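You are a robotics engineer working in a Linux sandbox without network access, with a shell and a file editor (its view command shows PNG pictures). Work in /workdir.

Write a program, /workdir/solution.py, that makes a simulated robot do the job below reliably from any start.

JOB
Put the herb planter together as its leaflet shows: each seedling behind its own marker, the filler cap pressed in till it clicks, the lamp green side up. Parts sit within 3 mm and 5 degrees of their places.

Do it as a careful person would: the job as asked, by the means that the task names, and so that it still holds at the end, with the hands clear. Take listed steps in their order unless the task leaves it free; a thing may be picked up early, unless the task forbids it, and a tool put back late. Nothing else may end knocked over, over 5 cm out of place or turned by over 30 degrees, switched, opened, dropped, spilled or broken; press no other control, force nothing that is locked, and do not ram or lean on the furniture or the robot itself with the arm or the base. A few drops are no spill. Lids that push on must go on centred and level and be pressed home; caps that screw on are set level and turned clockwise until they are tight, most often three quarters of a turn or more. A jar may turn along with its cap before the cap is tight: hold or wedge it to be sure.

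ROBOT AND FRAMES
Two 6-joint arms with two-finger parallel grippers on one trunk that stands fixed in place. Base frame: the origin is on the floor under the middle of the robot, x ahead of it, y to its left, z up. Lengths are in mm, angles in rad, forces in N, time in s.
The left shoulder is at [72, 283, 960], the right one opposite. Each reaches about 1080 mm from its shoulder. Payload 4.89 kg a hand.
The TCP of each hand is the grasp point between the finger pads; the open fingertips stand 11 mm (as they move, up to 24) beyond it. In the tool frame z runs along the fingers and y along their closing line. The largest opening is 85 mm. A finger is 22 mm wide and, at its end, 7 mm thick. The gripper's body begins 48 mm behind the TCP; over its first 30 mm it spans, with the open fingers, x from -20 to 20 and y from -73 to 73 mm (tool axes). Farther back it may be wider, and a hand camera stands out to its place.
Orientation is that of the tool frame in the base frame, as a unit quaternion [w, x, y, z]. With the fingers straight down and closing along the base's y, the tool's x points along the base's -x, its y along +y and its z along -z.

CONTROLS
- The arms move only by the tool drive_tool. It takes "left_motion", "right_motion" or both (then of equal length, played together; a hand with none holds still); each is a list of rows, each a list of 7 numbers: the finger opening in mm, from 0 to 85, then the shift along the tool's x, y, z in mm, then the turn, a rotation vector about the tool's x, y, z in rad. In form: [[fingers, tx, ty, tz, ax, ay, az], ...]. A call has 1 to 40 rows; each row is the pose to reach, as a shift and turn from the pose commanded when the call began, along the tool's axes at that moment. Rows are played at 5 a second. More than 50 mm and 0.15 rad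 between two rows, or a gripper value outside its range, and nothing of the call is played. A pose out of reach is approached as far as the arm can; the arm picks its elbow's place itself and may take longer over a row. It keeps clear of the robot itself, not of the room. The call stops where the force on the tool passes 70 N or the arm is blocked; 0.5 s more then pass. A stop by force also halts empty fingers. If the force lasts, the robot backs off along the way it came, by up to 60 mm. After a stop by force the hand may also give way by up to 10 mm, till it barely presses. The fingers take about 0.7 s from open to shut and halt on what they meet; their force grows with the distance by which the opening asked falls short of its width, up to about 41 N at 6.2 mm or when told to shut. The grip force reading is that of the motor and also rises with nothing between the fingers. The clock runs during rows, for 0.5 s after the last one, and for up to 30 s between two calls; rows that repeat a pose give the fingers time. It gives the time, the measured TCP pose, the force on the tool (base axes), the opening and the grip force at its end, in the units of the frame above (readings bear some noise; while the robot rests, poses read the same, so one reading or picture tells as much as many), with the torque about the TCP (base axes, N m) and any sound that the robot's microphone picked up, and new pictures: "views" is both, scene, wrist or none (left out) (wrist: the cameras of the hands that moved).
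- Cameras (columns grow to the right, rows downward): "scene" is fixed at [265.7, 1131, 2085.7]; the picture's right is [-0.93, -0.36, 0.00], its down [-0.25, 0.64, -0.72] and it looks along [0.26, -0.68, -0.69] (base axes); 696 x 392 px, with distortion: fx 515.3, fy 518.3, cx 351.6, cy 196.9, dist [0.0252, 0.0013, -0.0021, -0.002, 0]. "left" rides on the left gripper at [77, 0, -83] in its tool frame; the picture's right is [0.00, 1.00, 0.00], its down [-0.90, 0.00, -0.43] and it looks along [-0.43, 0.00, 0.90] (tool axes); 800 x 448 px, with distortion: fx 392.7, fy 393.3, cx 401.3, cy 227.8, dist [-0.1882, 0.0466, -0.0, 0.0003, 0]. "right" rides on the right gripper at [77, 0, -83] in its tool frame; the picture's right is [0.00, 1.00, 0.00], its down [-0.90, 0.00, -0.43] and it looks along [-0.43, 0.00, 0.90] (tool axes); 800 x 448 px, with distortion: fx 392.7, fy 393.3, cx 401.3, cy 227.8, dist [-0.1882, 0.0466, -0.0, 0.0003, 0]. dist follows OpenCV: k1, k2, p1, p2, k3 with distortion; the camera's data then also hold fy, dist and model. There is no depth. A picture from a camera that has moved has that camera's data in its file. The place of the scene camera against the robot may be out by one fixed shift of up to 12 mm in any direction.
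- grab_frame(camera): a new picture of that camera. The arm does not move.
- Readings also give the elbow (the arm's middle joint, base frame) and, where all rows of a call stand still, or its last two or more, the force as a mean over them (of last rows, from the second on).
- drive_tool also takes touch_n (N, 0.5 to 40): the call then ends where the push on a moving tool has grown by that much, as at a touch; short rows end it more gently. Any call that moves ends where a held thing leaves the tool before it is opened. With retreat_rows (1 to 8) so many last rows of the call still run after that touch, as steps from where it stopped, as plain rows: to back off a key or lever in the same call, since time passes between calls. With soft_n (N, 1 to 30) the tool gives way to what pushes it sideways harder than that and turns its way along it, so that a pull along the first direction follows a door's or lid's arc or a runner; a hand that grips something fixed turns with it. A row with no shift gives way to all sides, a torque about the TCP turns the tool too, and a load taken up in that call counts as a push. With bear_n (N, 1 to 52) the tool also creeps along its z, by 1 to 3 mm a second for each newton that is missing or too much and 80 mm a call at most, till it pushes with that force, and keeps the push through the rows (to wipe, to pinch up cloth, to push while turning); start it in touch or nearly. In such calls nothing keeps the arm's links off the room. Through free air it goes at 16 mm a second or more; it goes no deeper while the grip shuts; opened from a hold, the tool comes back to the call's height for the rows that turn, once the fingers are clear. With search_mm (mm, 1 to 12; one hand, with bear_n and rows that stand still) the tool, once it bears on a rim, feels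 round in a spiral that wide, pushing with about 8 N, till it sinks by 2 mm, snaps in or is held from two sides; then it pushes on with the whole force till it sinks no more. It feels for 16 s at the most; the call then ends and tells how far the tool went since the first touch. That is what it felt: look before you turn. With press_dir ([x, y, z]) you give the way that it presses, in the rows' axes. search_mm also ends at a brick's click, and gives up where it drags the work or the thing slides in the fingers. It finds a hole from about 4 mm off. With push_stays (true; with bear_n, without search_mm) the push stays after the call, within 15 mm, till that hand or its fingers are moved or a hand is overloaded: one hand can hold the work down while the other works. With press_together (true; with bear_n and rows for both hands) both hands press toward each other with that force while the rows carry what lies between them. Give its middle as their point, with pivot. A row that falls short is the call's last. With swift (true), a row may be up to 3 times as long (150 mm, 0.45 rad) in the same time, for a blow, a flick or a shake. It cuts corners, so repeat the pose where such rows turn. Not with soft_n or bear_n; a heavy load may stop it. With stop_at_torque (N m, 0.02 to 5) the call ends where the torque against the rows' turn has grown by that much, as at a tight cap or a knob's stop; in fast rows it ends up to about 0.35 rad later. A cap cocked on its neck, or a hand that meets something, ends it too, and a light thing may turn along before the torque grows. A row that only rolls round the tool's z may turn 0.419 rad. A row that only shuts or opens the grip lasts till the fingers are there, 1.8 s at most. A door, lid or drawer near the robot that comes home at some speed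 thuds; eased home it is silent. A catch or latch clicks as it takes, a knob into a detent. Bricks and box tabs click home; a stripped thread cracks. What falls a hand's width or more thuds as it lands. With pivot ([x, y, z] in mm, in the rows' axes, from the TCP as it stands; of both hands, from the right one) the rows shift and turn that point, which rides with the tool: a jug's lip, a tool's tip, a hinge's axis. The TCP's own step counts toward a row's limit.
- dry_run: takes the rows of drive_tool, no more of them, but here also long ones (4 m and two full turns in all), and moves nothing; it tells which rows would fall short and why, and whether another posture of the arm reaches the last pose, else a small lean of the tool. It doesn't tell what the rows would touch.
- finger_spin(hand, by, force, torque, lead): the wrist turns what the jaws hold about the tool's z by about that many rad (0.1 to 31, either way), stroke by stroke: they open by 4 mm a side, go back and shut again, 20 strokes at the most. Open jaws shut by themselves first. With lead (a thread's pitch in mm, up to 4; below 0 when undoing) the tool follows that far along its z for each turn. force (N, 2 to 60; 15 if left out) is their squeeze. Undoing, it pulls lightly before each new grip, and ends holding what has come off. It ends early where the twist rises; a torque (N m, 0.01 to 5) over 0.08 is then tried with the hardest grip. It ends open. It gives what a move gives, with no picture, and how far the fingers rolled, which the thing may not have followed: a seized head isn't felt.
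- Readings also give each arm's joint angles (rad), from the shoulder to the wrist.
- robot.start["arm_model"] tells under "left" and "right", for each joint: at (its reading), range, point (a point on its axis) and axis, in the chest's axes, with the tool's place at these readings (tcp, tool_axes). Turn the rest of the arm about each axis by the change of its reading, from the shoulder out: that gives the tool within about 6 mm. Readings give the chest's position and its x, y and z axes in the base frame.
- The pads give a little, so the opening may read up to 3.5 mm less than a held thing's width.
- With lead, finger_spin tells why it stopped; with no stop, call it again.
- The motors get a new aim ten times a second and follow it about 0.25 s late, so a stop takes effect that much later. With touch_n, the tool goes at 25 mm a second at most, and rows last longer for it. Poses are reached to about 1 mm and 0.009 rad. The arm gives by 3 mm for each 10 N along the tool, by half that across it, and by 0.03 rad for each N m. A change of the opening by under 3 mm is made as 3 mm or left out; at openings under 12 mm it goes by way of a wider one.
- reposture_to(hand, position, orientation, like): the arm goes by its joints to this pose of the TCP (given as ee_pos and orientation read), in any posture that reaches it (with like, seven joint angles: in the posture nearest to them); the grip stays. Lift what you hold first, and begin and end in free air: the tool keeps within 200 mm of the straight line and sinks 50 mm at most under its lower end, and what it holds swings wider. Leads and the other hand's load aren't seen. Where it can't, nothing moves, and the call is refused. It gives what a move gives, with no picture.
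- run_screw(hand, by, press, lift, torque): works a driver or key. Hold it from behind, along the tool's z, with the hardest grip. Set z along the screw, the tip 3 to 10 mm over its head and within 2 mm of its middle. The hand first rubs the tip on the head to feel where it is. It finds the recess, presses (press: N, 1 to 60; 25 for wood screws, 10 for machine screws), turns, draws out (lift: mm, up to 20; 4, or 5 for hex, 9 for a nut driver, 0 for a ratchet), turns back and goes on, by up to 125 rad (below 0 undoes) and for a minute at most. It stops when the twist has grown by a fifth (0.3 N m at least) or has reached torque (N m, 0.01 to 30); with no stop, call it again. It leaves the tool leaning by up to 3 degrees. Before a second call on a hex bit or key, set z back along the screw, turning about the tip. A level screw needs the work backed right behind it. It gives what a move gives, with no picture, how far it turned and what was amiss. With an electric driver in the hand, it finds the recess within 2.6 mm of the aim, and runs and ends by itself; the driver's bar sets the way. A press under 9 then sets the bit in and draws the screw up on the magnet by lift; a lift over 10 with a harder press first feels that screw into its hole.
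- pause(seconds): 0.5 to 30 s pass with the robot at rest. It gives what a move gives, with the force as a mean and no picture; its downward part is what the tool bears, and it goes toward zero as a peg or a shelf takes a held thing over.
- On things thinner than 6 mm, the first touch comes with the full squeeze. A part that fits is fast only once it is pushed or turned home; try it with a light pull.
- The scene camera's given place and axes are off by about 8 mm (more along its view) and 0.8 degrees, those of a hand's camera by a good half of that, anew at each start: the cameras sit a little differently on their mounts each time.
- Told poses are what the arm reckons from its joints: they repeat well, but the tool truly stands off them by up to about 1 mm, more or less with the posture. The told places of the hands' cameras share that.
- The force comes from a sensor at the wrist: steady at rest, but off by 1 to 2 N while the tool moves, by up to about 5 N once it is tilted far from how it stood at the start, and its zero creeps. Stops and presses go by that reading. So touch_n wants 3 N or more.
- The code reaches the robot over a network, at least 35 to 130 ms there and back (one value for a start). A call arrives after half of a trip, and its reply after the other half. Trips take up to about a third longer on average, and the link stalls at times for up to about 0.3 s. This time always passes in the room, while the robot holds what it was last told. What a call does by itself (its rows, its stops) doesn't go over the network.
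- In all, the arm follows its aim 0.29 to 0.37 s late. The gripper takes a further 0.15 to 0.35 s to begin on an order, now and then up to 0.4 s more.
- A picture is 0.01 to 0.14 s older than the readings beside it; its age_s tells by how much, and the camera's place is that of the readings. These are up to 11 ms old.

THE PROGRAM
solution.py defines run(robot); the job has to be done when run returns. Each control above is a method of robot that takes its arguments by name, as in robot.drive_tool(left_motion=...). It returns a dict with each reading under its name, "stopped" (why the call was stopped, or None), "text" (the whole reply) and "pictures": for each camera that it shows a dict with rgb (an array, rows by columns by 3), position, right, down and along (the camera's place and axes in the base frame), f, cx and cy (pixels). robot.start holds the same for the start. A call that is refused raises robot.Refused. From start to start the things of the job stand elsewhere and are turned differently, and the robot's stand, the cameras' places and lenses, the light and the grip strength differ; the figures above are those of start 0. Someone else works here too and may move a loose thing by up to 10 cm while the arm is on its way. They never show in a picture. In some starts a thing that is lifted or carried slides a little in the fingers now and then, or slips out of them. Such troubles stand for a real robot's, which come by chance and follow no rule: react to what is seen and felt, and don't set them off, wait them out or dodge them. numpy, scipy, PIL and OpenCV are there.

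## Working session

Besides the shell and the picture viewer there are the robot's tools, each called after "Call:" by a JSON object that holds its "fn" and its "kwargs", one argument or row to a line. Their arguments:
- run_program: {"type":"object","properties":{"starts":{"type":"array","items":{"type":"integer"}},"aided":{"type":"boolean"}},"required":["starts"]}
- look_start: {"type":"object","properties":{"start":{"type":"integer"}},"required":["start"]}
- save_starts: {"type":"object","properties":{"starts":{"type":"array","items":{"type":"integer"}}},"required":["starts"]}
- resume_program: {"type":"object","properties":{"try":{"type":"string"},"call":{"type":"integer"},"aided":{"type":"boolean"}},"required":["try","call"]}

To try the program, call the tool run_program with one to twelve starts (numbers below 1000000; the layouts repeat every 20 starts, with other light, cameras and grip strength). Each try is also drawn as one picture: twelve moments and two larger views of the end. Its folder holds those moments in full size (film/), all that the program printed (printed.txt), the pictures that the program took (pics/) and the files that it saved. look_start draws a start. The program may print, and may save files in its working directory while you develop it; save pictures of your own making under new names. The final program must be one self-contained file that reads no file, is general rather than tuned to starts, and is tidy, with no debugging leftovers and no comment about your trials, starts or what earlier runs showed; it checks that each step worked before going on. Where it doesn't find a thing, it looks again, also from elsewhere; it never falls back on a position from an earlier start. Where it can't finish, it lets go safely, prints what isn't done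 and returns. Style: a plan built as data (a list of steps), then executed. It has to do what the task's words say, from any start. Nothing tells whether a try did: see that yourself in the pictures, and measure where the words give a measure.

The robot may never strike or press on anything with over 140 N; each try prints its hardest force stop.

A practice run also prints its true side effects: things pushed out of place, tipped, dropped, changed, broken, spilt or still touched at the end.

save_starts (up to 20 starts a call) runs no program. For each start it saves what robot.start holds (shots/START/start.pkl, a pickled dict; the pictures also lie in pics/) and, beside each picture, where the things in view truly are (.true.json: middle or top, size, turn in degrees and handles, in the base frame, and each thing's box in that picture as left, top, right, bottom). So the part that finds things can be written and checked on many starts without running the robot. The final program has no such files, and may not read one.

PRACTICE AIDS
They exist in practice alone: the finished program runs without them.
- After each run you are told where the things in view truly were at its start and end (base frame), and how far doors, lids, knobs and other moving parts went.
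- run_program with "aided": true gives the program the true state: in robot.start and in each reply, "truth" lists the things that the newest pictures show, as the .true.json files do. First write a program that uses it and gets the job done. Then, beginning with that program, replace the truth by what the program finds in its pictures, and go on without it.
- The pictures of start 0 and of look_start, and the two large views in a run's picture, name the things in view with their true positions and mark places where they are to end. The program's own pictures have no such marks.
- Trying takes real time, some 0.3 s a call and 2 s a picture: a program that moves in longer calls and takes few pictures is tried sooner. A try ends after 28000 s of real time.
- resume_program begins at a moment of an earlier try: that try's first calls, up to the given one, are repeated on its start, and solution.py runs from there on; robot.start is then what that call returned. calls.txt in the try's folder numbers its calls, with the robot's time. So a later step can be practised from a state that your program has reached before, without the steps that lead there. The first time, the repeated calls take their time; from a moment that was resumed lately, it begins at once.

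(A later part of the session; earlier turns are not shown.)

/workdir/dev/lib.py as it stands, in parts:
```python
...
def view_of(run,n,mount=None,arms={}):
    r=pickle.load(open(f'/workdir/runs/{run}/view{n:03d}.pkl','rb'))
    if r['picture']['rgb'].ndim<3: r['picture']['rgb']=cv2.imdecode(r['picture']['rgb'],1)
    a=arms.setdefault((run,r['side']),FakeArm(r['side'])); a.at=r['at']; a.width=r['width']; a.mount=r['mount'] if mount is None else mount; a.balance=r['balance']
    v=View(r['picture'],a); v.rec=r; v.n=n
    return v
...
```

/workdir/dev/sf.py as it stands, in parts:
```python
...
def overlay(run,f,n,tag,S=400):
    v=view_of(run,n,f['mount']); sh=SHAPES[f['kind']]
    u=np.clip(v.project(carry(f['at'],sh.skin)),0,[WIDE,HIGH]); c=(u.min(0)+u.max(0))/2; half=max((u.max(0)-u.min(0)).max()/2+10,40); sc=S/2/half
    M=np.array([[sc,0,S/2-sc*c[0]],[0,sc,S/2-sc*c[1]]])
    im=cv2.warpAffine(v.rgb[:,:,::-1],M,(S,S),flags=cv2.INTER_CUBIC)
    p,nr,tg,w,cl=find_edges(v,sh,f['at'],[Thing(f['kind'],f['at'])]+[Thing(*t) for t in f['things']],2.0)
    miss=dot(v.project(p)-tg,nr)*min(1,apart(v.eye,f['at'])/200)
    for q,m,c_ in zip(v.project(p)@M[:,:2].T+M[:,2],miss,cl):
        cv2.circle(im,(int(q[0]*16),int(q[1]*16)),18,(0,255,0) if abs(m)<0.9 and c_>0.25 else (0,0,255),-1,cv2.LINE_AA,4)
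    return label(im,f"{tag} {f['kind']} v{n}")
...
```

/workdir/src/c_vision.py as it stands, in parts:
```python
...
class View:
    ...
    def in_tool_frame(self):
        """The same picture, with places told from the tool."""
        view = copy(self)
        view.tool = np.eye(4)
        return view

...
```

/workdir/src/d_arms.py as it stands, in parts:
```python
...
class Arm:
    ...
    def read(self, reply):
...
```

View /workdir/v/sf.png

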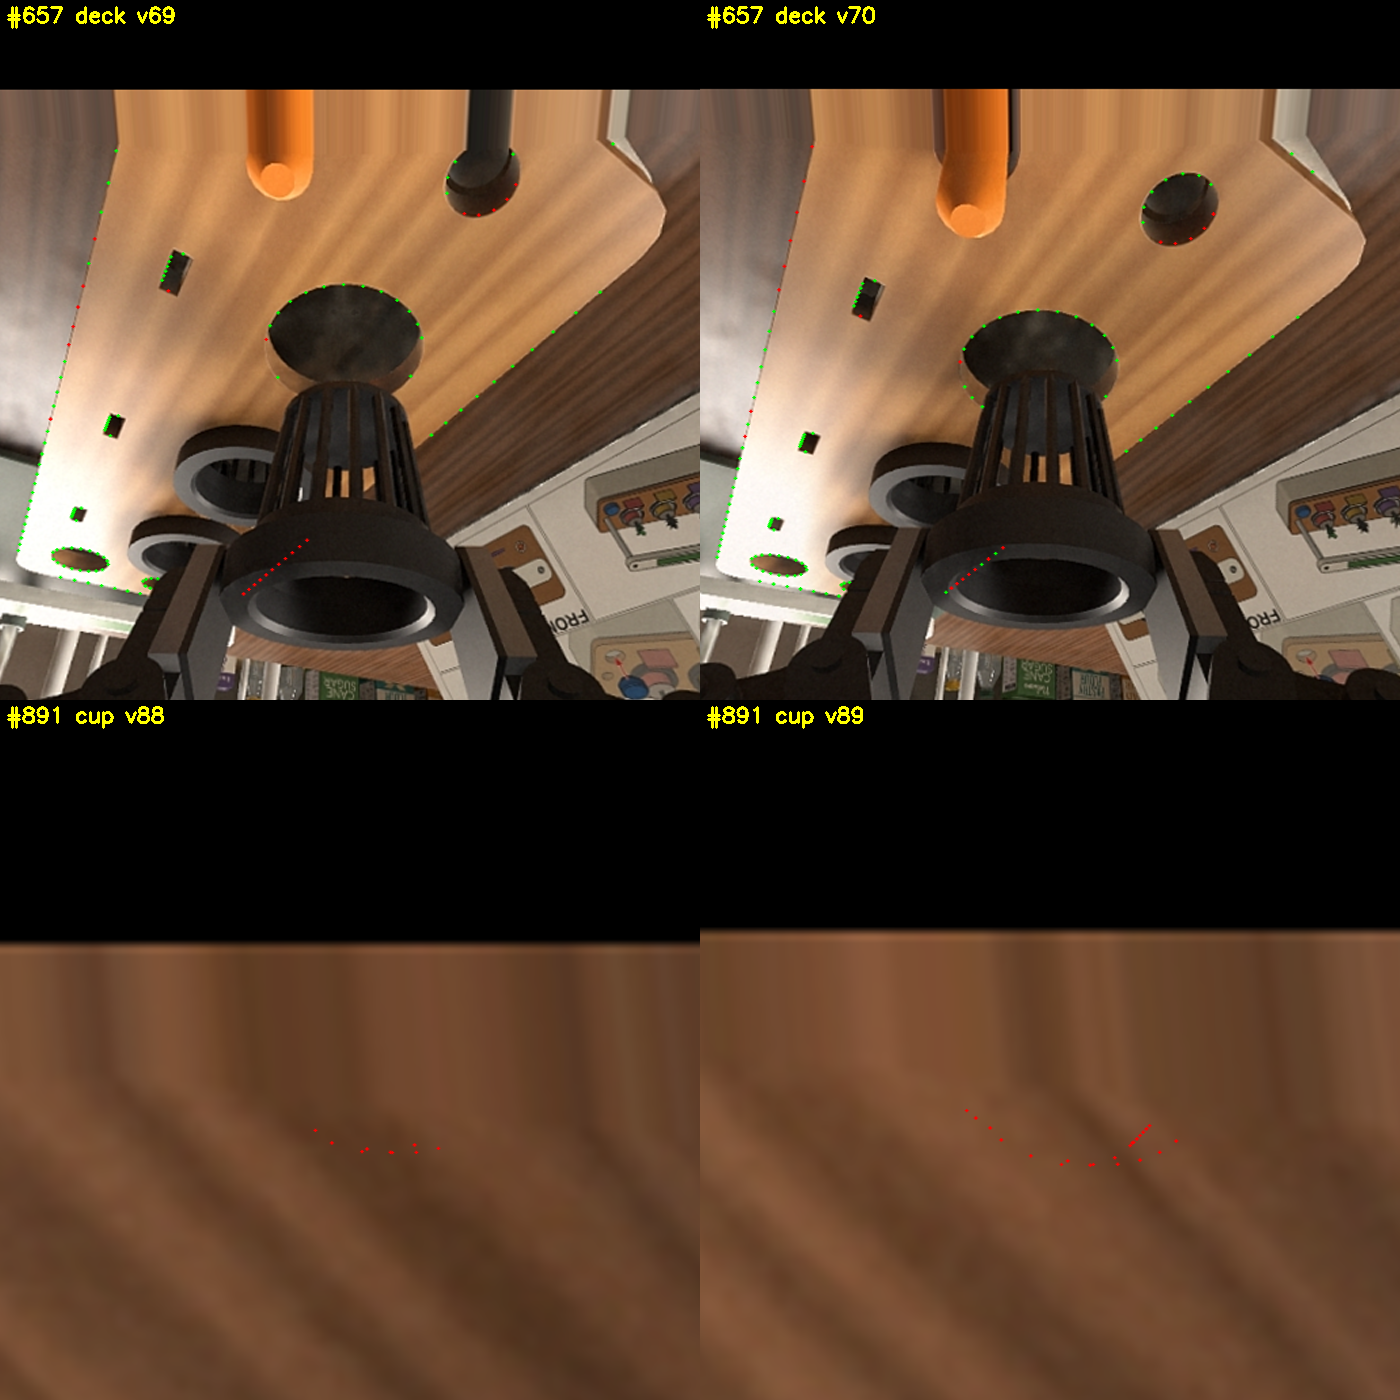

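```bash
cd /workdir && cat src/b_shapes.py
```

```text
# ---------------------------------------------------------------- the parts

class Shape:
    """A part's edges, colours and bulk. The origin is the middle of its top, z is up."""

    def __init__(self, height, stands, socket=0, lies=(), rounded=False, half_turn=False):
        self.height = height
        self.stands = stands        # heights of its foot over the table, as it is laid out
        self.socket = socket        # how far its holder on a board comes up its side
        self.lies = lies            # how far its z may lean, about its x, once it has fallen
        self.rounded = rounded      # the same all round its z
        self.half_turn = half_turn  # the same after half a turn about its z
        self.creases = np.zeros((0, 17))
        self.limbs = np.zeros((0, 3))
        self.patches = []
        self.solids = []
        self.leafy = False          # its last solid is foliage, which hides little
        self.skin = np.zeros((0, 3))

    def crease(self, points, along, face, other, out, weight, fall):
        """Edges between two faces; weight counts where both show, fall is 1 if it darkens outward."""
        columns = [np.broadcast_to(c, (len(points), 3)) for c in (points, along, face, other, out)]
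        rows = np.column_stack(columns + [np.full(len(points), v) for v in (weight, fall)])
        self.creases = np.vstack([self.creases, rows])

    def rim(self, outline, z, face=Z, weight=0.5, fall=0):
        points, normals = outline
        self.crease(points + z * Z, np.cross(Z, normals), face, normals, normals, weight, fall)

    def paint(self, outline, z, face=None, fall=0):
        points, normals = outline
        face, out = (normals, -Z) if face is None else (face, normals)
        self.crease(points + z * Z, np.cross(Z, normals), face, face, out, 1, fall)

    def corners(self, length, width, heights):
        for a in (-1, 1):
            for b in (-1, 1):
                points = np.array([[a * length / 2, b * width / 2, z] for z in heights])
                self.crease(points, Z, b * Y, a * X, a * X, 0, 0)

    def block(self, length, width, top, foot, x=0, y=0, corner=0, taper=0):
        self.solids.append((x, y, length / 2, width / 2, corner, top, foot, taper))
        points = box_points((x - length / 2, y - width / 2, foot),
                            (x + length / 2, y + width / 2, top), max(9, length / 14))
        self.skin = np.vstack([self.skin, points])

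    def rod(self, radius, top, foot, foot_radius=None, x=0, y=0, step=None):
        """A cylinder or cone; with step its outline is looked for in pictures too."""
        taper = 0 if foot_radius is None else (radius - foot_radius) / (top - foot)
        self.solids.append((x, y, radius, radius, radius, top, foot, taper))
        for z in np.linspace(top, foot, int((top - foot) / 12) + 2):
            ring = circle(x, y, radius - taper * (top - z), 10)[0] + z * Z
            self.skin = np.vstack([self.skin, ring])
        if step:
            z = np.arange(top - step / 2, foot, -step)
            rows = np.c_[z, radius - taper * (top - z), np.full(len(z), taper)]
            self.limbs = np.vstack([self.limbs, rows])

    def colour(self, name, points, normals):
        self.patches.append((name, np.asarray(points, float),
                             np.broadcast_to(normals, np.shape(points))))

    def resting(self, lean, yaw):
        """Its pose with its middle over the origin and its lowest point at height zero."""
        at = turn(Z, yaw) @ lean @ shift(z=self.height / 2)
        return shift(z=-carry(at, self.skin)[:, 2].min()) @ at

    def distance(self, points, within, opaque=False):
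        """How far points lie outside the part; beyond within, it is at least what is told."""
        rough = np.maximum(self.skin.min(axis=0) - points, points - self.skin.max(axis=0)).max(axis=-1)
        close = rough < within
        if close.any():
            px, py, pz = points[close].T
            solids = self.solids[:-1] if opaque and self.leafy else self.solids
            x, y, half_x, half_y, corner, top, foot, taper = np.array(solids).T[..., None]
            a, b = abs(px - x) - half_x + corner, abs(py - y) - half_y + corner
            side = np.hypot(np.maximum(a, 0), np.maximum(b, 0)) + np.minimum(np.maximum(a, b), 0)
            side += taper * (top - np.clip(pz, foot, top)) - corner
            ends = np.maximum(pz - top, foot - pz)
            outside = np.hypot(np.maximum(side, 0), np.maximum(ends, 0))
            rough[close] = (outside + np.minimum(np.maximum(side, ends), 0)).min(axis=0)
        return rough

    def edges(self, eye):
        """Edge points that face an eye: place, direction, outward way, weight and fall."""
        points, along, face, other, out = (self.creases[:, k:k + 3] for k in range(0, 15, 3))
        sight = unit(eye - points)
        a, b = dot(sight, face), dot(sight, other)
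        most, least = np.maximum(a, b), np.minimum(a, b)
        weight = np.where(least < 0, most > 0, (least > 0.3) * self.creases[:, 15])
        rows = [np.column_stack([points, along, out, weight, self.creases[:, 16]])]
        z, radius, taper = self.limbs.T
        cosine = (radius + taper * (eye[2] - z)) / max(np.hypot(*eye[:2]), 1e-6)
        for way in (-1, 1):
            around = np.arctan2(eye[1], eye[0]) + way * np.arccos(np.clip(cosine, -1, 1))
            out = np.c_[np.cos(around), np.sin(around), 0 * z]
            rows.append(np.column_stack([out * radius[:, None] + z[:, None] * Z,
                                         unit(Z + out * taper[:, None]), out,
                                         abs(cosine) < 0.95, 0 * z]))
        rows = np.vstack(rows)
        rows = rows[rows[:, 9] > 0]
        return rows[:, :3], rows[:, 3:6], rows[:, 6:9], rows[:, 9], rows[:, 10]


BOARD = 8.0
CUP_PITCH, CUP_ROW, SLOT_ROW, POST_SPAN = 72.0, 12.0, -40.0, 131.0
FLOAT_AT, CAP_AT = (-120.0, -32.0), (121.0, -31.0)


def trough_shape():
    shape = Shape(75, [0])
    shape.rim(oblong(0, 0, 300.2, 119.9, 16, 9), -0.9, weight=0, fall=1)
    shape.rim(hole(oblong(0, 0, 290.5, 110.3, 16, 12)), -0.9, weight=0, fall=1)
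    for side in (-1, 1):
        shape.rim(hole(circle(side * POST_SPAN, CUP_ROW, 7.2, 20)), -0.7, weight=0, fall=1)
        shape.rim(circle(side * POST_SPAN, CUP_ROW, 12.8, 16), -0.7, weight=0, fall=1)
        shape.rod(12.5, 0, -75, x=side * POST_SPAN, y=CUP_ROW)
        shape.block(300, 4, 0, -75, y=side * 58)
        shape.block(4, 120, 0, -75, x=side * 148)
    shape.rim(hole(circle(*FLOAT_AT, 14.15, 24)), -35.5, weight=0, fall=1)
    shape.rim(circle(*FLOAT_AT, 17.7, 24), -35.5, weight=0, fall=1)
    shape.rod(17.5, -35.5, -75, x=FLOAT_AT[0], y=FLOAT_AT[1])
    shape.block(300, 120, -70, -75)
    shape.colour('pale', oblong(0, 0, 270, 90, 0, 40)[0], Z)
    return shape


def deck_shape():
    shape = Shape(16, [14])
    outline = oblong(0, 0, 300, 120, 16, 8)
    shape.rim(outline, 0, weight=0)
    shape.rim(outline, -10, face=-Z, weight=0)
    holes = [circle(*FLOAT_AT, 8.27, 14), circle(*CAP_AT, 13.77, 20)]
    holes += [circle(side * POST_SPAN, CUP_ROW, 7.9, 14) for side in (-1, 1)]
    for column in (-CUP_PITCH, 0, CUP_PITCH):
        holes += [circle(column, CUP_ROW, 23.58, 28), oblong(column, SLOT_ROW, 12.76, 4.76, 0.8, 1.8)]
    for outline in holes:
        shape.rim(hole(outline), 0, fall=1)
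    shape.block(300, 120, 0, -10, corner=14)
    shape.block(290, 110, -10, -16)
    shape.colour('wood', oblong(0, 0, 280, 105, 0, 35)[0], Z)
    return shape


def lamp_shape():
    shape = Shape(16, [20], half_turn=True)
    outline = oblong(0, 0, 292, 36, 13, 7)
    shape.rim(outline, 0, weight=0, fall=1)
    shape.rim(outline, -16, face=-Z, weight=0)
    shape.paint(oblong(0, 0, 160.6, 21.6, 0, 3), 0, face=Z, fall=-1)
    for side in (-1, 1):
        shape.rim(hole(circle(side * POST_SPAN, 0, 5.1, 14)), 0, fall=1)
    shape.block(292, 36, 0, -16, corner=13)
    shape.colour('green', oblong(0, 0, 140, 10, 0, 20)[0], Z)
    return shape


def float_shape():
    shape = Shape(106, [BOARD, 0], socket=10, lies=(94,), rounded=True)
    shape.rod(3, 0, -5, 6)
    shape.rod(6, -5, -68, step=3)
    shape.rod(6, -68, -75, 13)
    shape.rod(13, -75, -106, step=3)
    shape.rim(circle(0, 0, 3, 8), 0, weight=0)
    shape.paint(circle(0, 0, 6, 12), -68)
    shape.rim(circle(0, 0, 13, 20), -75, weight=0.3)
    shape.rim(circle(0, 0, 13, 20), -105, face=-Z, weight=0)
    points, normals = circle(0, 0, 4, 5)
    for z in (-15, -30, -45, -60):
        shape.colour('orange', points + z * Z, normals)
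    shape.colour('pale', 2.5 * points - 82 * Z, normals)
    return shape


def post_shape():
    shape = Shape(199, [BOARD], socket=26, lies=(90,), rounded=True)
    shape.rod(2, 0, -5, 4.4)
    shape.rod(4.4, -5, -19, step=3)
    shape.rod(7, -19, -199, step=4)
    shape.rim(circle(0, 0, 7, 14), -19)
    shape.rim(circle(0, 0, 7, 40), -197, face=-Z, weight=0)
    return shape


def cup_shape():
    shape = Shape(55, [BOARD, 0], socket=8, lies=(77, 180), rounded=True)
    shape.rod(28, 0, -10, step=3.3)
    shape.rod(22.7, -10, -55, 17.5, step=5)
    shape.rim(circle(0, 0, 28, 36), 0)
    shape.rim(hole(circle(0, 0, 20.5, 30)), 0, weight=0.7)
    shape.rim(circle(0, 0, 28, 36), -10, face=-Z, weight=0)
    shape.rim(circle(0, 0, 17.5, 20), -55, face=-Z, weight=0.3)
    points, normals = circle(0, 0, 27, 12)
    shape.colour('slate', points - 5 * Z, normals)
    shape.colour('slate', points * 0.9, Z)
    return shape


def seedling_shape(band):
    shape = Shape(68, [BOARD, 0], socket=14, lies=(85,), rounded=True)
    shape.rod(17.5, 0, -22, step=2.5)
    shape.rod(17, -22, -68, 13, step=6)
    shape.rod(20, 42, 8, 9)
    shape.leafy = True
    shape.rim(circle(0, 0, 17.5, 30), 0, weight=1)
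    shape.paint(circle(0, 0, 17.5, 30), -22)
    points, normals = circle(0, 0, 17.5, 16)
    for z in (-5, -17):
        shape.colour(band, points + z * Z, normals)
    return shape


def marker_shape(tint):
    shape = Shape(50, [10], socket=22, lies=(90,), half_turn=True)
    shape.block(38, 4, 0, -26)
    shape.block(12, 4, -26, -50)
    points, normals = oblong(0, 0, 38, 4, 0.5, 0.7)
    kept = (normals[:, 0] != 0) | (np.arange(len(points)) % 3 == 0)
    shape.rim((points[kept], normals[kept]), 0, weight=0.3)
    kept &= abs(points[:, 0]) > 7
    shape.rim((points[kept], normals[kept]), -26, face=-Z, weight=0)
    shape.corners(38, 4, np.arange(-2, -25, -2.5))
    shape.corners(12, 4, np.arange(-28, -44, -2))
    shape.rim(oblong(0, 0, 12, 4, 0.5, 1.5), -50, face=-Z, weight=0)
    for side in (-1, 1):
        shape.colour(tint, [[x, 2 * side, z] for x in (-14, -5, 5, 14) for z in (-4, -22)], side * Y)
    shape.colour(tint, [[x, 0, 0] for x in (-14, -5, 5, 14)], Z)
    return shape


def cap_shape():
    shape = Shape(19, [BOARD, 0], socket=6, lies=(180, 90), rounded=True)
    shape.rod(16, 0, -2, 18)
    shape.rod(18, -2, -12.5, step=3)
    shape.rod(13.5, -12.5, -19)
    shape.rim(circle(0, 0, 16, 36), 0)
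    shape.rim(circle(0, 0, 18, 36), -12.5, face=-Z, weight=0)
    shape.colour('blue', circle(0, 0, 12, 8)[0], Z)
    shape.colour('blue', circle(0, 0, 16, 8)[0] - 12.5 * Z, -Z)
    points, normals = circle(0, 0, 18, 8)
    shape.colour('blue', points - 7 * Z, normals)
    return shape


def leaflet_shape():
    """The standing leaflet, from the middle of its lower edge; it leans back along y."""
    shape = Shape(0, [0])
    lean = turn(X, 60)
    points, normals = oblong(0, 155, 425, 310, 0, 14)
    face, out = lean[:3, 2], normals @ lean[:3, :3].T
    shape.crease(carry(lean, points), np.cross(face, out), face, face, out, 1, 0)
    for z in range(0, 270, 30):
        shape.block(425, 200 - 0.58 * z, z + 30, z, y=100 + 0.29 * z)
    shape.colour('pale', carry(lean, oblong(0, 155, 410, 295, 0, 50)[0]), face)
    return shape


def holder_shape():
    """What a part stands in on its board."""
    shape = Shape(30, [], rounded=True)
    shape.rod(19, 0, -30)
    return shape


HERBS = {'sage': 'purple', 'dill': 'yellow', 'mint': 'red'}
SHAPES = {'trough': trough_shape(), 'deck': deck_shape(), 'lamp': lamp_shape(),
          'float': float_shape(), 'post': post_shape(), 'cup': cup_shape(), 'cap': cap_shape(),
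          'leaflet': leaflet_shape(), 'holder': holder_shape(),
          **{f'{herb} seedling': seedling_shape(tint) for herb, tint in HERBS.items()},
          **{f'{herb} marker': marker_shape(tint) for herb, tint in HERBS.items()}}


class Thing:
    """A part on the table: what it is and where it was last seen."""

    def __init__(self, kind, at=None):
        self.kind, self.shape, self.at = kind, SHAPES[kind], at
        self.family = kind.split()[-1]
        self.home = None       # where it was last picked up
        self.fitted = False    # it is a part of the planter now
        self.doubtful = False  # it has to be looked for before anything else is done

    def distance(self, points, within=0, opaque=False):
        return self.shape.distance(carry(inverse(self.at), points), within, opaque)

    @property
    def middle(self):
        return self.at[:3, 3] - self.at[:3, 2] * self.shape.height / 2

    @property
    def skin(self):
        return carry(self.at, self.shape.skin)


# ---------------------------------------------------------------- the hand

DOWN = pose(np.diag([-1.0, 1.0, -1.0]))
LENS = shift(76.8, 0, -83) @ turn(Y, -25.48) @ turn(Z, 90)
HAND_BODY = [((-20, -38, -78), (20, 38, -48)), ((-38, -40, -150), (38, 40, -78)),
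             ((55, -24, -128), (103, 24, -74)), ((-58, -24, -110), (-28, 24, -74))]


def fingertip(opening):
    """How far the fingertips stand beyond the TCP."""
    return np.sqrt(57 ** 2 - (opening / 2 - 5.3) ** 2) - 32.3


def finger_boxes(opening):
    """Both fingers as boxes, the pads and their backs first."""
    tip, inner = fingertip(opening), opening / 2
    one = [((-11, inner, tip - 38), (11, inner + 7, tip)),
           ((-7.5, inner + 7, tip - 38), (7.5, inner + 13, tip - 7)),
           ((-14, inner + 4, tip - 58), (14, inner + 24, tip - 38)),
           ((-18, inner * 0.8 + 4, tip - 72), (18, inner * 0.8 + 37, tip - 54)),
           ((-18, 8, -80), (18, inner * 0.4 + 58, tip - 70))]
    return [box for a, b in one for box in ((a, b), ((a[0], -b[1], a[2]), (b[0], -a[1], b[2])))]


@lru_cache(maxsize=None)
def hand_points(opening):
    """Points on the pads, on the fingers' links and on the hand's body."""
    boxes = finger_boxes(opening)
    return [np.vstack([box_points(*box, step) for box in group])
            for group, step in ((boxes[:4], 7.5), (boxes[4:], 14), (HAND_BODY, 16))]
```

```bash
cd /workdir && sed -n '/STATE.*sage marker/,$p' runs/022_start102/trace.txt | cut -c1-260 | grep -v " view "
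```

```text
  66.0  517 STATE 182 sage marker
  66.0  517 FETCH sage marker [673.65 410.05 810.32] left cost 3.6 ((0, 0, -7), 90, 38, 9) tilt 0 slack 307 roll -11
  66.1  524   OFF call 183 right aim [ 500. -500. 1100.] off [-1.9  1.   0.9] [ 0.11  0.   -0.34]
  66.3  528   fit#738 sage marker [77] [674.96 410.03 809.61] d [ 1.3  -0.02 -0.71] [ 0.   -0.01 -0.17] e0.69 c0.98 n66 
  66.3  533   call 186 left {'touch_n': 5} [675.0, 410.4, 816.8] F [-0.3, -0.2, -0.2] w 49.0 49.7 0.0 
  66.3  534   call 187 left {} [675.0, 410.4, 816.9] F [-0.4, -0.4, -0.5] w 49.0 49.7 0.1 
  66.4  534   fit#739 sage marker [77, 78] [675.63 410.11 808.84] d [ 0.68  0.08 -0.77] [ 0.   -0.01  0.13] e0.80 c0.99 n132 
  66.4  536   call 188 left {} [675.0, 410.4, 817.0] F [-0.5, -0.4, -0.4] w 0.0 38.1 38.0 
  66.5  538   fit#740 sage marker [79] [-0.98 -0.06  8.6 ] d [-0.33 -0.06  0.55] [ 0.03 -0.68 -0.01] e0.80 c0.98 n63 HAND
  67.3  544   fit#776 sage marker [80, 81] [-1.21 -0.06  8.87] d [-0.57 -0.06  0.82] [ 0.   -0.48 -0.01] e0.80 c0.95 n126 HAND
  68.5  544   fit#812 deck [80, 81] [790.32  50.02 834.57] d [ 0.11 -0.09  0.65] [0.05 0.08 0.1 ] e0.95 c0.88 n265 
  68.5  548   call 193 left {'touch_n': 5} [749.7, 122.5, 897.2] F [0.1, -0.3, -0.2] w 0.0 38.1 38.7 
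  68.6  554   call 197 left {'touch_n': 5} [749.9, 122.4, 891.9] F [0.0, -0.3, 0.3] w 0.0 38.1 38.3 {'stopped': 'TOUCH'}
  68.6  559   call 198 left {'bear_n': 10, 'search_mm': 3} [751.3, 123.3, 868.0] F [-0.4, -0.3, 0.5] w 0.0 38.1 38.7 {'stopped': 'stopped in row 6 (left hand): it sank and bears again, or is held from two sides; the commanded pose is now the measured one', 'th
  68.6  559 LOWERED sage marker left -1.6 early 0.0 side [1.86 1.15] tool [-0.02  0.   -1.  ] roll 13
  68.6  561   call 199 left {} [751.3, 123.3, 868.0] F [-0.3, -0.5, -0.4] w 49.0 48.6 0.2 
  68.7  562   fit#813 sage marker [82] [751.58 123.26 858.43] d [ 1.04  1.16 -2.27] [ 0.31 -0.21  0.33] e0.86 c0.82 n62 
  68.7  562 STATE 200 dill marker
  68.7  562 FETCH dill marker [748.73 410.67 809.67] left cost 1.3 ((0, 0, -7), 90, 38, 9) tilt 0 slack 234 roll -11
  68.9  566   fit#814 dill marker [83] [749.85 409.99 809.54] d [ 1.12 -0.69 -0.12] [-0.   -0.01  0.49] e0.88 c0.98 n66 
  68.9  570   call 203 left {'touch_n': 5} [749.9, 409.9, 816.6] F [-0.2, -0.3, -0.2] w 49.0 48.6 0.0 
  68.9  572   call 204 left {} [749.9, 409.9, 816.7] F [0.0, -0.3, -0.4] w 49.0 48.6 0.0 
  69.1  572   fit#815 dill marker [83, 84] [750.03 410.04 809.8 ] d [0.18 0.05 0.25] [-0.   -0.    0.23] e0.80 c0.83 n132 
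  69.1  574   call 205 left {} [749.9, 410.0, 816.7] F [0.0, -0.5, -0.2] w 0.0 38.1 39.1 
  69.2  575   fit#816 dill marker [85] [-0.53  0.18  7.37] d [-0.39  0.18  0.47] [ 0.01 -1.17  0.01] e0.80 c0.67 n62 HAND
  70.1  582   fit#852 dill marker [86, 87] [-0.19 -0.35  6.95] d [-0.06 -0.35  0.05] [ 0.06 -1.01 -0.03] e0.86 c0.87 n124 HAND
  70.2  582   fit#853 deck [86, 87] [790.09  50.8  834.93] d [-0.23  0.79  0.36] [ 0.11  0.06 -0.05] e0.98 c0.96 n264 
  70.2  585   call 210 left {'touch_n': 5} [749.9, 50.5, 895.5] F [0.1, -0.2, -0.3] w 0.0 38.1 38.6 
  70.2  590   call 214 left {'touch_n': 5} [750.8, 50.6, 886.4] F [0.1, -0.2, -0.4] w 0.0 38.1 38.7 
  70.2  592   call 215 left {'touch_n': 5} [750.7, 50.6, 874.3] F [-0.1, -0.3, -0.1] w 0.0 38.1 38.9 
  70.2  594   call 216 left {'touch_n': 5} [750.5, 50.5, 867.6] F [0.0, 0.0, -0.1] w 0.0 38.1 38.7 {'stopped': 'TOUCH'}
  70.2  594 LOWERED dill marker left -0.3 early 0.0 side [ 0.44 -0.72] tool [-0.02  0.   -1.  ] roll 18
  70.2  596   call 217 left {} [750.5, 50.5, 867.6] F [-0.1, -0.3, -0.4] w 49.0 48.6 0.0 
  70.4  598   fit#854 dill marker [88] [750.07  50.19 860.12] d [-0.05 -0.7  -0.85] [ 0.67 -0.97  0.27] e0.77 c0.98 n64 
  70.4  598 STATE 218 mint marker
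  70.4  598 FETCH mint marker [823.9  411.54 809.69] left cost 1.6 ((0, 0, -7), 90, 38, 9) tilt 0 slack 157 roll -10
  70.6  602   fit#855 mint marker [89] [825.41 409.92 808.98] d [ 1.5  -1.62 -0.71] [ 0.   -0.01  1.2 ] e0.87 c0.98 n64 
  70.6  607   call 221 left {'touch_n': 5} [825.2, 409.7, 815.1] F [0.0, -0.3, -0.4] w 49.0 48.6 0.1 
  70.6  608   call 222 left {} [825.2, 409.7, 815.3] F [-0.2, -0.4, -0.3] w 49.0 48.6 0.0 
  70.7  608   fit#856 mint marker [89, 90] [825.66 410.13 808.65] d [ 0.25  0.22 -0.33] [ 0.   -0.01 -0.23] e0.88 c0.83 n132 
  70.7  610   call 223 left {} [825.2, 409.7, 815.4] F [0.0, -0.3, -0.1] w 0.0 38.1 38.3 
  70.8  611   fit#857 mint marker [91] [-0.53 -0.14  7.3 ] d [-0.04 -0.14  0.65] [-0.04 -1.48  0.07] e0.81 c0.67 n61 HAND
  71.8  620   fit#893 mint marker [92, 93] [-1.   -0.02  7.33] d [-0.52 -0.02  0.69] [-0.07 -0.49  0.03] e0.79 c0.83 n122 HAND
  73.0  620   fit#929 deck [92, 93] [789.58  50.92 835.02] d [-0.51  0.11  0.09] [0.13 0.04 0.  ] e0.92 c0.87 n246 
  73.1  622   fit#930 mint marker [92, 94] [-1.   -0.03  7.32] d [-0.52 -0.03  0.67] [-0.08 -0.44  0.03] e0.81 c0.83 n122 HAND
  74.2  622   fit#966 deck [92, 94] [789.67  50.9  835.13] d [ 0.09 -0.02  0.11] [0.1  0.06 0.  ] e0.91 c0.87 n237 
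  74.3  626   call 229 left {'touch_n': 5} [748.0, -20.3, 896.3] F [-0.4, -0.4, -0.2] w 0.0 38.1 38.9 
  74.3  632   call 233 left {'touch_n': 5} [748.2, -20.4, 890.5] F [-0.9, -0.4, 0.0] w 0.0 38.1 38.7 {'stopped': 'TOUCH'}
  74.3  638   call 234 left {'bear_n': 10, 'search_mm': 3} [750.6, -19.8, 866.6] F [-0.6, 0.1, 1.0] w 0.0 38.1 38.9 {'stopped': 'stopped in row 6 (left hand): it sank and bears again, or is held from two sides; the commanded pose is now the measured one', 'the
  74.3  638 LOWERED mint marker left -1.8 early 0.0 side [2.06 1.19] tool [-0.01 -0.   -1.  ] roll 23
  74.3  640   call 235 left {} [750.6, -19.8, 866.6] F [-0.2, 0.0, -0.3] w 49.0 48.6 0.0 
  74.4  641   fit#967 mint marker [95] [750.7  -19.65 859.02] d [ 1.25  1.36 -2.02] [ 0.05 -0.54  0.03] e0.85 c0.98 n62 
  74.4  641 STATE 236 filler cap into its hole
  75.1  641 FETCH cap [ 904.69 -366.76  777.34] right cost 5.8 ((0, 0, -5), 0, 36, 4.5) tilt 0 slack 79 roll -70
  75.4  654   fit#968 cap [96] [ 905.53 -366.12  777.6 ] d [0.85 0.64 0.26] [-0.  0.  0.] e0.79 c0.97 n44 
  75.4  659   call 240 right {'touch_n': 5} [905.9, -367.0, 791.8] F [0.4, 1.1, -0.6] w 48.0 47.9 0.1 
  75.4  660   call 241 right {} [905.8, -367.0, 791.7] F [0.1, 1.1, -0.6] w 48.0 47.9 0.0 
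  75.5  660   fit#969 cap [96, 97] [ 905.61 -366.33  776.16] d [ 0.07 -0.21 -1.44] [-0. -0. -0.] e0.81 c0.99 n91 
  75.5  664   call 243 right {} [905.4, -365.8, 792.0] F [0.2, 1.0, -0.8] w 33.0 35.7 16.7 
  75.6  665   fit#970 cap [98] [-0.54  0.6  16.35] d [-0.01  0.6   0.51] [-0.06 -0.46  0.  ] e0.88 c0.89 n42 HAND
  75.9  674   OFF call 245 right aim [758.57 -70.72 905.31] off [ 2.23 -0.08  0.99] [-0.15  0.24 -0.47]
  76.1  675   fit#971 cap [99, 100] [-0.44  0.62 16.25] d [0.1  0.62 0.41] [-0.02 -0.55  0.  ] e0.89 c0.99 n85 HAND
  76.2  675   fit#972 deck [99, 100] [789.34  51.37 834.43] d [-0.33  0.47 -0.7 ] [ 0.08 -0.04 -0.14] e0.95 c0.91 n94 
  76.3  676   fit#973 cap [99, 101] [-0.43  0.62 16.24] d [0.11 0.62 0.39] [-0.03 -0.53  0.  ] e0.89 c0.99 n85 HAND
  76.4  676   fit#974 deck [99, 101] [789.45  51.42 834.26] d [ 0.12  0.05 -0.16] [ 0.06 -0.04 -0.03] e0.83 c0.91 n95 
  76.4  679   call 249 right {'touch_n': 5} [757.7, -69.6, 873.9] F [0.0, 1.1, -1.0] w 33.0 35.7 17.6 
  76.5  685   call 253 right {'touch_n': 5} [757.9, -70.0, 863.6] F [0.3, 1.4, -0.5] w 33.0 35.7 17.4 
  76.5  686   call 254 right {'touch_n': 5} [758.1, -69.9, 863.2] F [-0.3, 0.9, 3.3] w 33.0 35.7 17.3 
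  76.5  686   OFF call 254 right aim [757.52 -70.24 860.46] off [0.58 0.34 2.74] [ 0.48 -0.25 -0.47]
  76.5  686 LOWERED cap left -1.2 early 0.0 side [0.08 0.09] tool [-0.   -0.01 -1.  ] roll 43
  76.5  688   call 255 right {} [758.2, -70.2, 861.1] F [0.5, 0.8, -0.6] w 48.0 48.3 0.0 
  76.6  689   fit#975 cap [102] [758.07 -69.96 848.66] d [ 0.41 -0.57  0.55] [ 0.35 -0.23  0.  ] e0.78 c0.97 n44 
  76.6  689 STATE 256 filler cap pressed till it clicks
  77.5  693   fit#976 deck [103] [789.86  51.44 833.85] d [ 0.41  0.02 -0.41] [-0.   -0.04  0.04] e0.95 c0.93 n116 
  77.5  698   call 259 right {'touch_n': 5} [758.6, -69.1, 871.5] F [0.3, 1.0, 0.4] w 0.0 0.0 28.9 {'stopped': 'TOUCH'}
  77.6  699   call 260 right {'bear_n': 12} [758.8, -68.8, 871.2] F [-1.7, 0.2, 12.8] w 0.0 0.0 29.1 
  77.6  701   call 261 right {'bear_n': 20} [758.6, -68.6, 871.0] F [-1.7, 0.1, 20.1] w 0.0 0.0 28.7 
  77.6  703   call 262 right {'bear_n': 28} [758.1, -68.6, 870.4] F [-5.5, -2.1, 28.7] w 0.0 0.0 29.2 {'heard': 'snap'}
  77.6  704   call 263 right {} [758.2, -68.6, 870.4] F [-5.4, -2.1, 28.5] w 0.0 0.0 28.8 
  77.6  706   OFF call 264 right aim [757.82 -68.63 940.4 ] off [  0.88  -0.67 -14.5 ] [ 0.09  0.24 -0.13]
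  77.6  707 STATE 265 left post
  78.8  707 FETCH post [ 664.7  -369.3   956.37] right cost 9.0 ((0, 0, -40), 0, 14, 14) tilt 20 slack 373 roll -8
  79.0  713   fit#977 post [105] [ 663.59 -369.02  956.89] d [-1.11  0.28  0.52] [-0.02  0.01  0.  ] e0.85 c0.70 n96 
  79.0  717   call 268 right {'touch_n': 5} [660.4, -368.3, 926.8] F [-0.1, 0.7, -0.5] w 34.0 33.9 0.1 
  79.0  718   call 269 right {} [660.5, -368.3, 926.9] F [-0.4, 0.6, -0.5] w 34.0 33.9 0.1 
  79.1  718   fit#978 post [105, 106] [ 664.   -368.94  956.6 ] d [ 0.41  0.07 -0.29] [-0.04  0.01 -0.  ] e0.87 c0.70 n193 
  79.1  720   call 270 right {} [660.5, -368.3, 926.9] F [0.0, 0.9, -0.2] w 0.0 14.0 39.0 
  79.1  722   fit#979 post [107] [-13.19   0.45 -26.86] d [ 0.25  0.45 -0.14] [-0.02 -0.34  0.01] e0.90 c0.70 n104 HAND
  79.5  731   fit#980 post [108, 109] [-13.43   0.4  -26.64] d [0.01 0.4  0.08] [-0.05 -0.26  0.02] e0.92 c0.70 n209 HAND
  79.7  731   fit#981 deck [108, 109] [790.29  51.87 834.05] d [0.42 0.43 0.2 ] [ 0.02 -0.01  0.02] e0.97 c0.92 n97 
  79.7  734   call 275 right {'touch_n': 5} [800.0, 180.1, 1007.7] F [0.1, 0.8, -0.7] w 0.0 14.0 39.0 
  79.7  740   call 279 right {'touch_n': 5} [800.6, 180.5, 997.7] F [-0.2, 0.8, -0.4] w 0.0 14.0 38.6 
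  79.7  742   call 280 right {'touch_n': 5} [800.2, 180.5, 963.5] F [0.0, 1.2, -0.6] w 0.0 14.0 39.0 
  79.7  745   call 281 right {'touch_n': 5} [800.1, 180.3, 958.5] F [-0.4, 1.0, 0.2] w 0.0 14.0 39.2 {'stopped': 'TOUCH'}
  79.7  745 LOWERED post left -0.0 early 0.0 side [ 0.12 -0.25] tool [ 0.29  0.17 -0.94] roll -1
  79.7  746   call 282 right {} [800.1, 180.3, 958.5] F [0.4, 0.8, -0.2] w 34.0 34.3 0.0 
  79.8  748   fit#982 post [110] [803.53 183.12 987.78] d [ 0.55  0.38 -0.33] [-0.16  0.17  0.  ] e0.81 c0.70 n86 
  79.8  748 STATE 283 right post
  80.0  748 FETCH post [ 734.85 -369.6   956.23] right cost 1.2 ((0, 0, -40), 0, 14, 14) tilt 0 slack 217 roll 7
  80.2  753   fit#983 post [111] [ 734.64 -369.34  956.27] d [-0.21  0.26  0.04] [ 0.01 -0.   -0.  ] e0.62 c0.70 n93 
  80.2  758   call 286 right {'touch_n': 5} [735.4, -369.2, 927.0] F [0.4, 1.1, -0.2] w 34.0 34.3 0.1 
  80.2  759   call 287 right {} [735.3, -369.2, 927.0] F [0.3, 0.8, -0.2] w 34.0 34.3 0.2 
  80.3  759   fit#984 post [111, 112] [ 735.05 -369.28  955.92] d [ 0.41  0.07 -0.35] [ 0.01 -0.    0.  ] e0.78 c0.70 n188 
  80.3  761   call 288 right {} [735.3, -369.2, 927.1] F [0.1, 0.6, -0.1] w 0.0 14.0 39.2 
  80.3  763   fit#985 post [113] [  0.31   0.52 -28.89] d [-0.    0.52  0.03] [ 0.18 -0.09  0.  ] e0.93 c0.70 n101 HAND
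  80.6  768   fit#986 post [114, 115] [  0.04   0.52 -28.62] d [-0.27  0.52  0.3 ] [ 0.14 -0.05  0.  ] e0.96 c0.70 n202 HAND
  80.7  768   fit#987 deck [114, 115] [789.89  50.57 834.71] d [-0.4  -1.3   0.66] [-0.08 -0.02 -0.12] e0.70 c0.99 n246 
  80.8  769   fit#988 post [114, 116] [  0.04   0.5  -28.6 ] d [-0.27  0.5   0.32] [ 0.12 -0.04  0.  ] e0.96 c0.70 n202 HAND
  80.9  769   fit#989 deck [114, 116] [789.84  50.51 834.72] d [-0.05 -0.06  0.01] [-0.09 -0.02 -0.  ] e0.71 c0.99 n248 
  80.9  772   call 294 right {'touch_n': 5} [800.9, -81.3, 1008.7] F [0.0, 0.6, 0.1] w 0.0 14.0 38.4 
  80.9  778   call 298 right {'touch_n': 5} [801.4, -81.0, 998.7] F [0.1, 0.8, -0.3] w 0.0 14.0 38.6 
  80.9  780   call 299 right {'touch_n': 5} [801.2, -80.9, 966.4] F [0.2, 1.1, -0.6] w 0.0 14.0 38.8 
  81.0  783   call 300 right {'touch_n': 5} [801.7, -80.9, 958.9] F [0.1, 1.0, 2.6] w 0.0 14.0 39.0 
  81.0  783 LOWERED post left -1.4 early 0.0 side [ 0.8  -0.09] tool [ 0.  0. -1.] roll -0
  81.0  785   call 301 right {} [801.6, -81.0, 957.2] F [0.3, 1.0, -0.2] w 34.0 34.3 0.1 
  81.0  786   fit#990 post [117] [801.78 -79.81 988.06] d [ 0.97  0.53 -0.87] [ 0.14 -0.47  0.  ] e0.93 c0.70 n83 
  81.0  786 STATE 302 lamp, green side up
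  81.8  802   fit#991 deck [118, 119, 120] [790.31  51.85 834.26] d [ 0.46  1.34 -0.46] [-0.    0.    0.09] e0.85 c0.93 n356 
  81.8  802 FETCH lamp [ 790.64 -316.62  785.45] right cost 10.0 ((0, 0, -6), 0, 36, 9) tilt 10 slack 140 roll 2
  82.0  811   fit#992 lamp [121] [ 790.11 -316.23  785.32] d [-0.53  0.39 -0.13] [-0.    0.01  0.07] e0.95 c0.98 n195 
  82.0  815   call 308 right {'touch_n': 5} [793.0, -316.3, 793.2] F [0.2, 1.4, 0.1] w 50.0 50.4 0.1 
  82.0  816   call 309 right {} [793.1, -316.2, 793.4] F [0.2, 1.5, 0.0] w 50.0 50.4 0.0 
  82.1  816   fit#993 lamp [121, 122] [ 789.97 -316.19  785.42] d [-0.14  0.04  0.1 ] [-0.    0.01 -0.01] e0.97 c0.99 n330 
  82.1  819   call 310 right {} [793.1, -316.2, 793.4] F [0.2, 1.0, 0.5] w 0.0 36.0 38.7 
  82.2  820   fit#994 lamp [123] [1.84 0.72 7.39] d [ 0.11  0.72 -1.01] [-0.01 -0.35  0.23] e0.97 c0.98 n127 HAND
  82.5  829   fit#995 lamp [124, 125] [1.83 0.7  7.2 ] d [ 0.1  0.7 -1.2] [ 0.06 -0.39  0.23] e0.84 c0.99 n252 HAND
  83.7  832   call 315 right {'touch_n': 5} [801.9, 48.3, 1014.5] F [-0.1, 1.2, -1.6] w 0.0 36.0 38.8 
  83.7  838   call 319 right {'touch_n': 5} [801.9, 49.6, 1005.1] F [0.7, 1.0, -1.4] w 0.0 36.0 38.7 
  83.7  839   call 320 right {'touch_n': 5} [802.3, 48.5, 998.2] F [0.2, 1.2, -1.9] w 0.0 36.0 38.6 
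  83.7  842   call 321 right {'touch_n': 5} [802.1, 48.9, 993.3] F [0.2, 0.9, 0.3] w 0.0 36.0 38.7 {'stopped': 'TOUCH'}
  83.7  842 LOWERED lamp left 1.3 early 0.0 side [0.51 0.18] tool [ 0.    0.18 -0.98] roll -112
  83.7  844   call 322 right {} [802.2, 48.9, 993.4] F [0.1, 1.1, -0.2] w 50.0 50.4 0.0 
  83.8  845   fit#1031 lamp [126] [804.01  50.94 985.42] d [ 1.7  -0.84  0.16] [ 0.22 -0.02 -0.  ] e0.98 c0.98 n194 
  83.8  845 STATE 323 last look at the planter
  84.5  864   fit#1032 deck [127, 128, 129] [789.82  52.05 834.  ] d [-0.49  0.2  -0.26] [0.01 0.07 0.09] e0.84 c0.76 n377 
  84.6  864   fit#1033 float [127, 128, 129] [757.04 169.98 861.26] d [-1.33 -2.2   1.2 ] [ 0.56 -0.27 -0.  ] e0.86 c0.96 n60 
  84.8  864   fit#1034 cup [127, 128, 129] [801.32 123.54 843.89] d [-0.82 -0.45 -0.11] [-0.07  0.22  0.  ] e0.85 c0.84 n164 
  84.9  864   fit#1035 cup [127, 128, 129] [800.81  51.77 844.01] d [-1.02 -0.22  0.02] [ 0.08  0.06 -0.  ] e0.87 c0.56 n161 
  85.0  864   fit#1036 cup [127, 128, 129] [800.9  -20.73 843.91] d [-0.62 -0.72 -0.08] [ 0.11  0.2  -0.  ] e0.90 c0.75 n162 
  85.1  864   fit#1037 sage seedling [127, 128, 129] [800.43 124.04 860.14] d [-0.24 -0.43 -0.14] [0.31 0.59 0.  ] e0.72 c0.83 n125 
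  85.2  864   fit#1038 dill seedling [127, 128, 129] [802.02  52.69 860.41] d [ 0.17  0.69 -0.58] [ 0.14 -0.18 -0.  ] e0.79 c0.82 n124 
  85.3  864   fit#1039 mint seedling [127, 128, 129] [802.72 -18.8  859.62] d [ 1.16  0.3  -0.23] [-0.59  0.6   0.  ] e0.59 c0.85 n120 
  85.4  864   fit#1040 sage marker [127, 128, 129] [749.82 124.49 860.48] d [-0.35  0.27  0.41] [ 0.14 -1.12  0.11] e0.89 c0.94 n193 
  85.5  864   fit#1041 dill marker [127, 128, 129] [749.42  51.54 860.32] d [-0.43 -0.68  0.27] [ 0.2  -0.43 -0.11] e0.86 c0.88 n193 
  85.6  864   fit#1042 mint marker [127, 128, 129] [749.58 -19.49 860.15] d [0.04 0.29 0.1 ] [-0.21 -1.18 -0.01] e0.85 c0.96 n192 
  85.7  864   fit#1043 cap [127, 128, 129] [758.5  -69.08 846.32] d [ 0.19 -0.27 -1.71] [ 0.31  0.21 -0.  ] e0.90 c0.93 n139 
  85.7  864   fit#1044 post [127, 128, 129] [802.74 -79.72 987.98] d [ 1.31 -0.7  -0.  ] [-0.14  0.1   0.  ] e0.83 c0.70 n183 
  85.8  864   fit#1045 post [127, 128, 129] [803.06 181.92 988.  ] d [ 0.48 -1.06 -0.  ] [ 0.09  0.61 -0.  ] e0.90 c0.70 n178 
  85.9  864   fit#1046 lamp [127, 128, 129] [803.51  50.98 985.46] d [ 1.5  -1.    0.47] [0.16 0.07 0.17] e0.86 c0.85 n261 
  86.0  871 PRINT The planter is done.
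  86.0  871 end
```

```bash
cd /workdir/dev && python3 - <<'EOF'
s=open('sf.py').read()
s=s.replace("v=view_of(run,n,f['mount']); sh=SHAPES[f['kind']]\n","v=view_of(run,n,f['mount']); sh=SHAPES[f['kind']]\n    if f['at'][2,3]<300 and abs(f['at'][0,3])<300: v=v.in_tool_frame()\n")
open('sf.py','w').write(s)
EOF
python3 sf.py 022_start102 740 776:81 739:78 852:87
```

```text
(no output)
```

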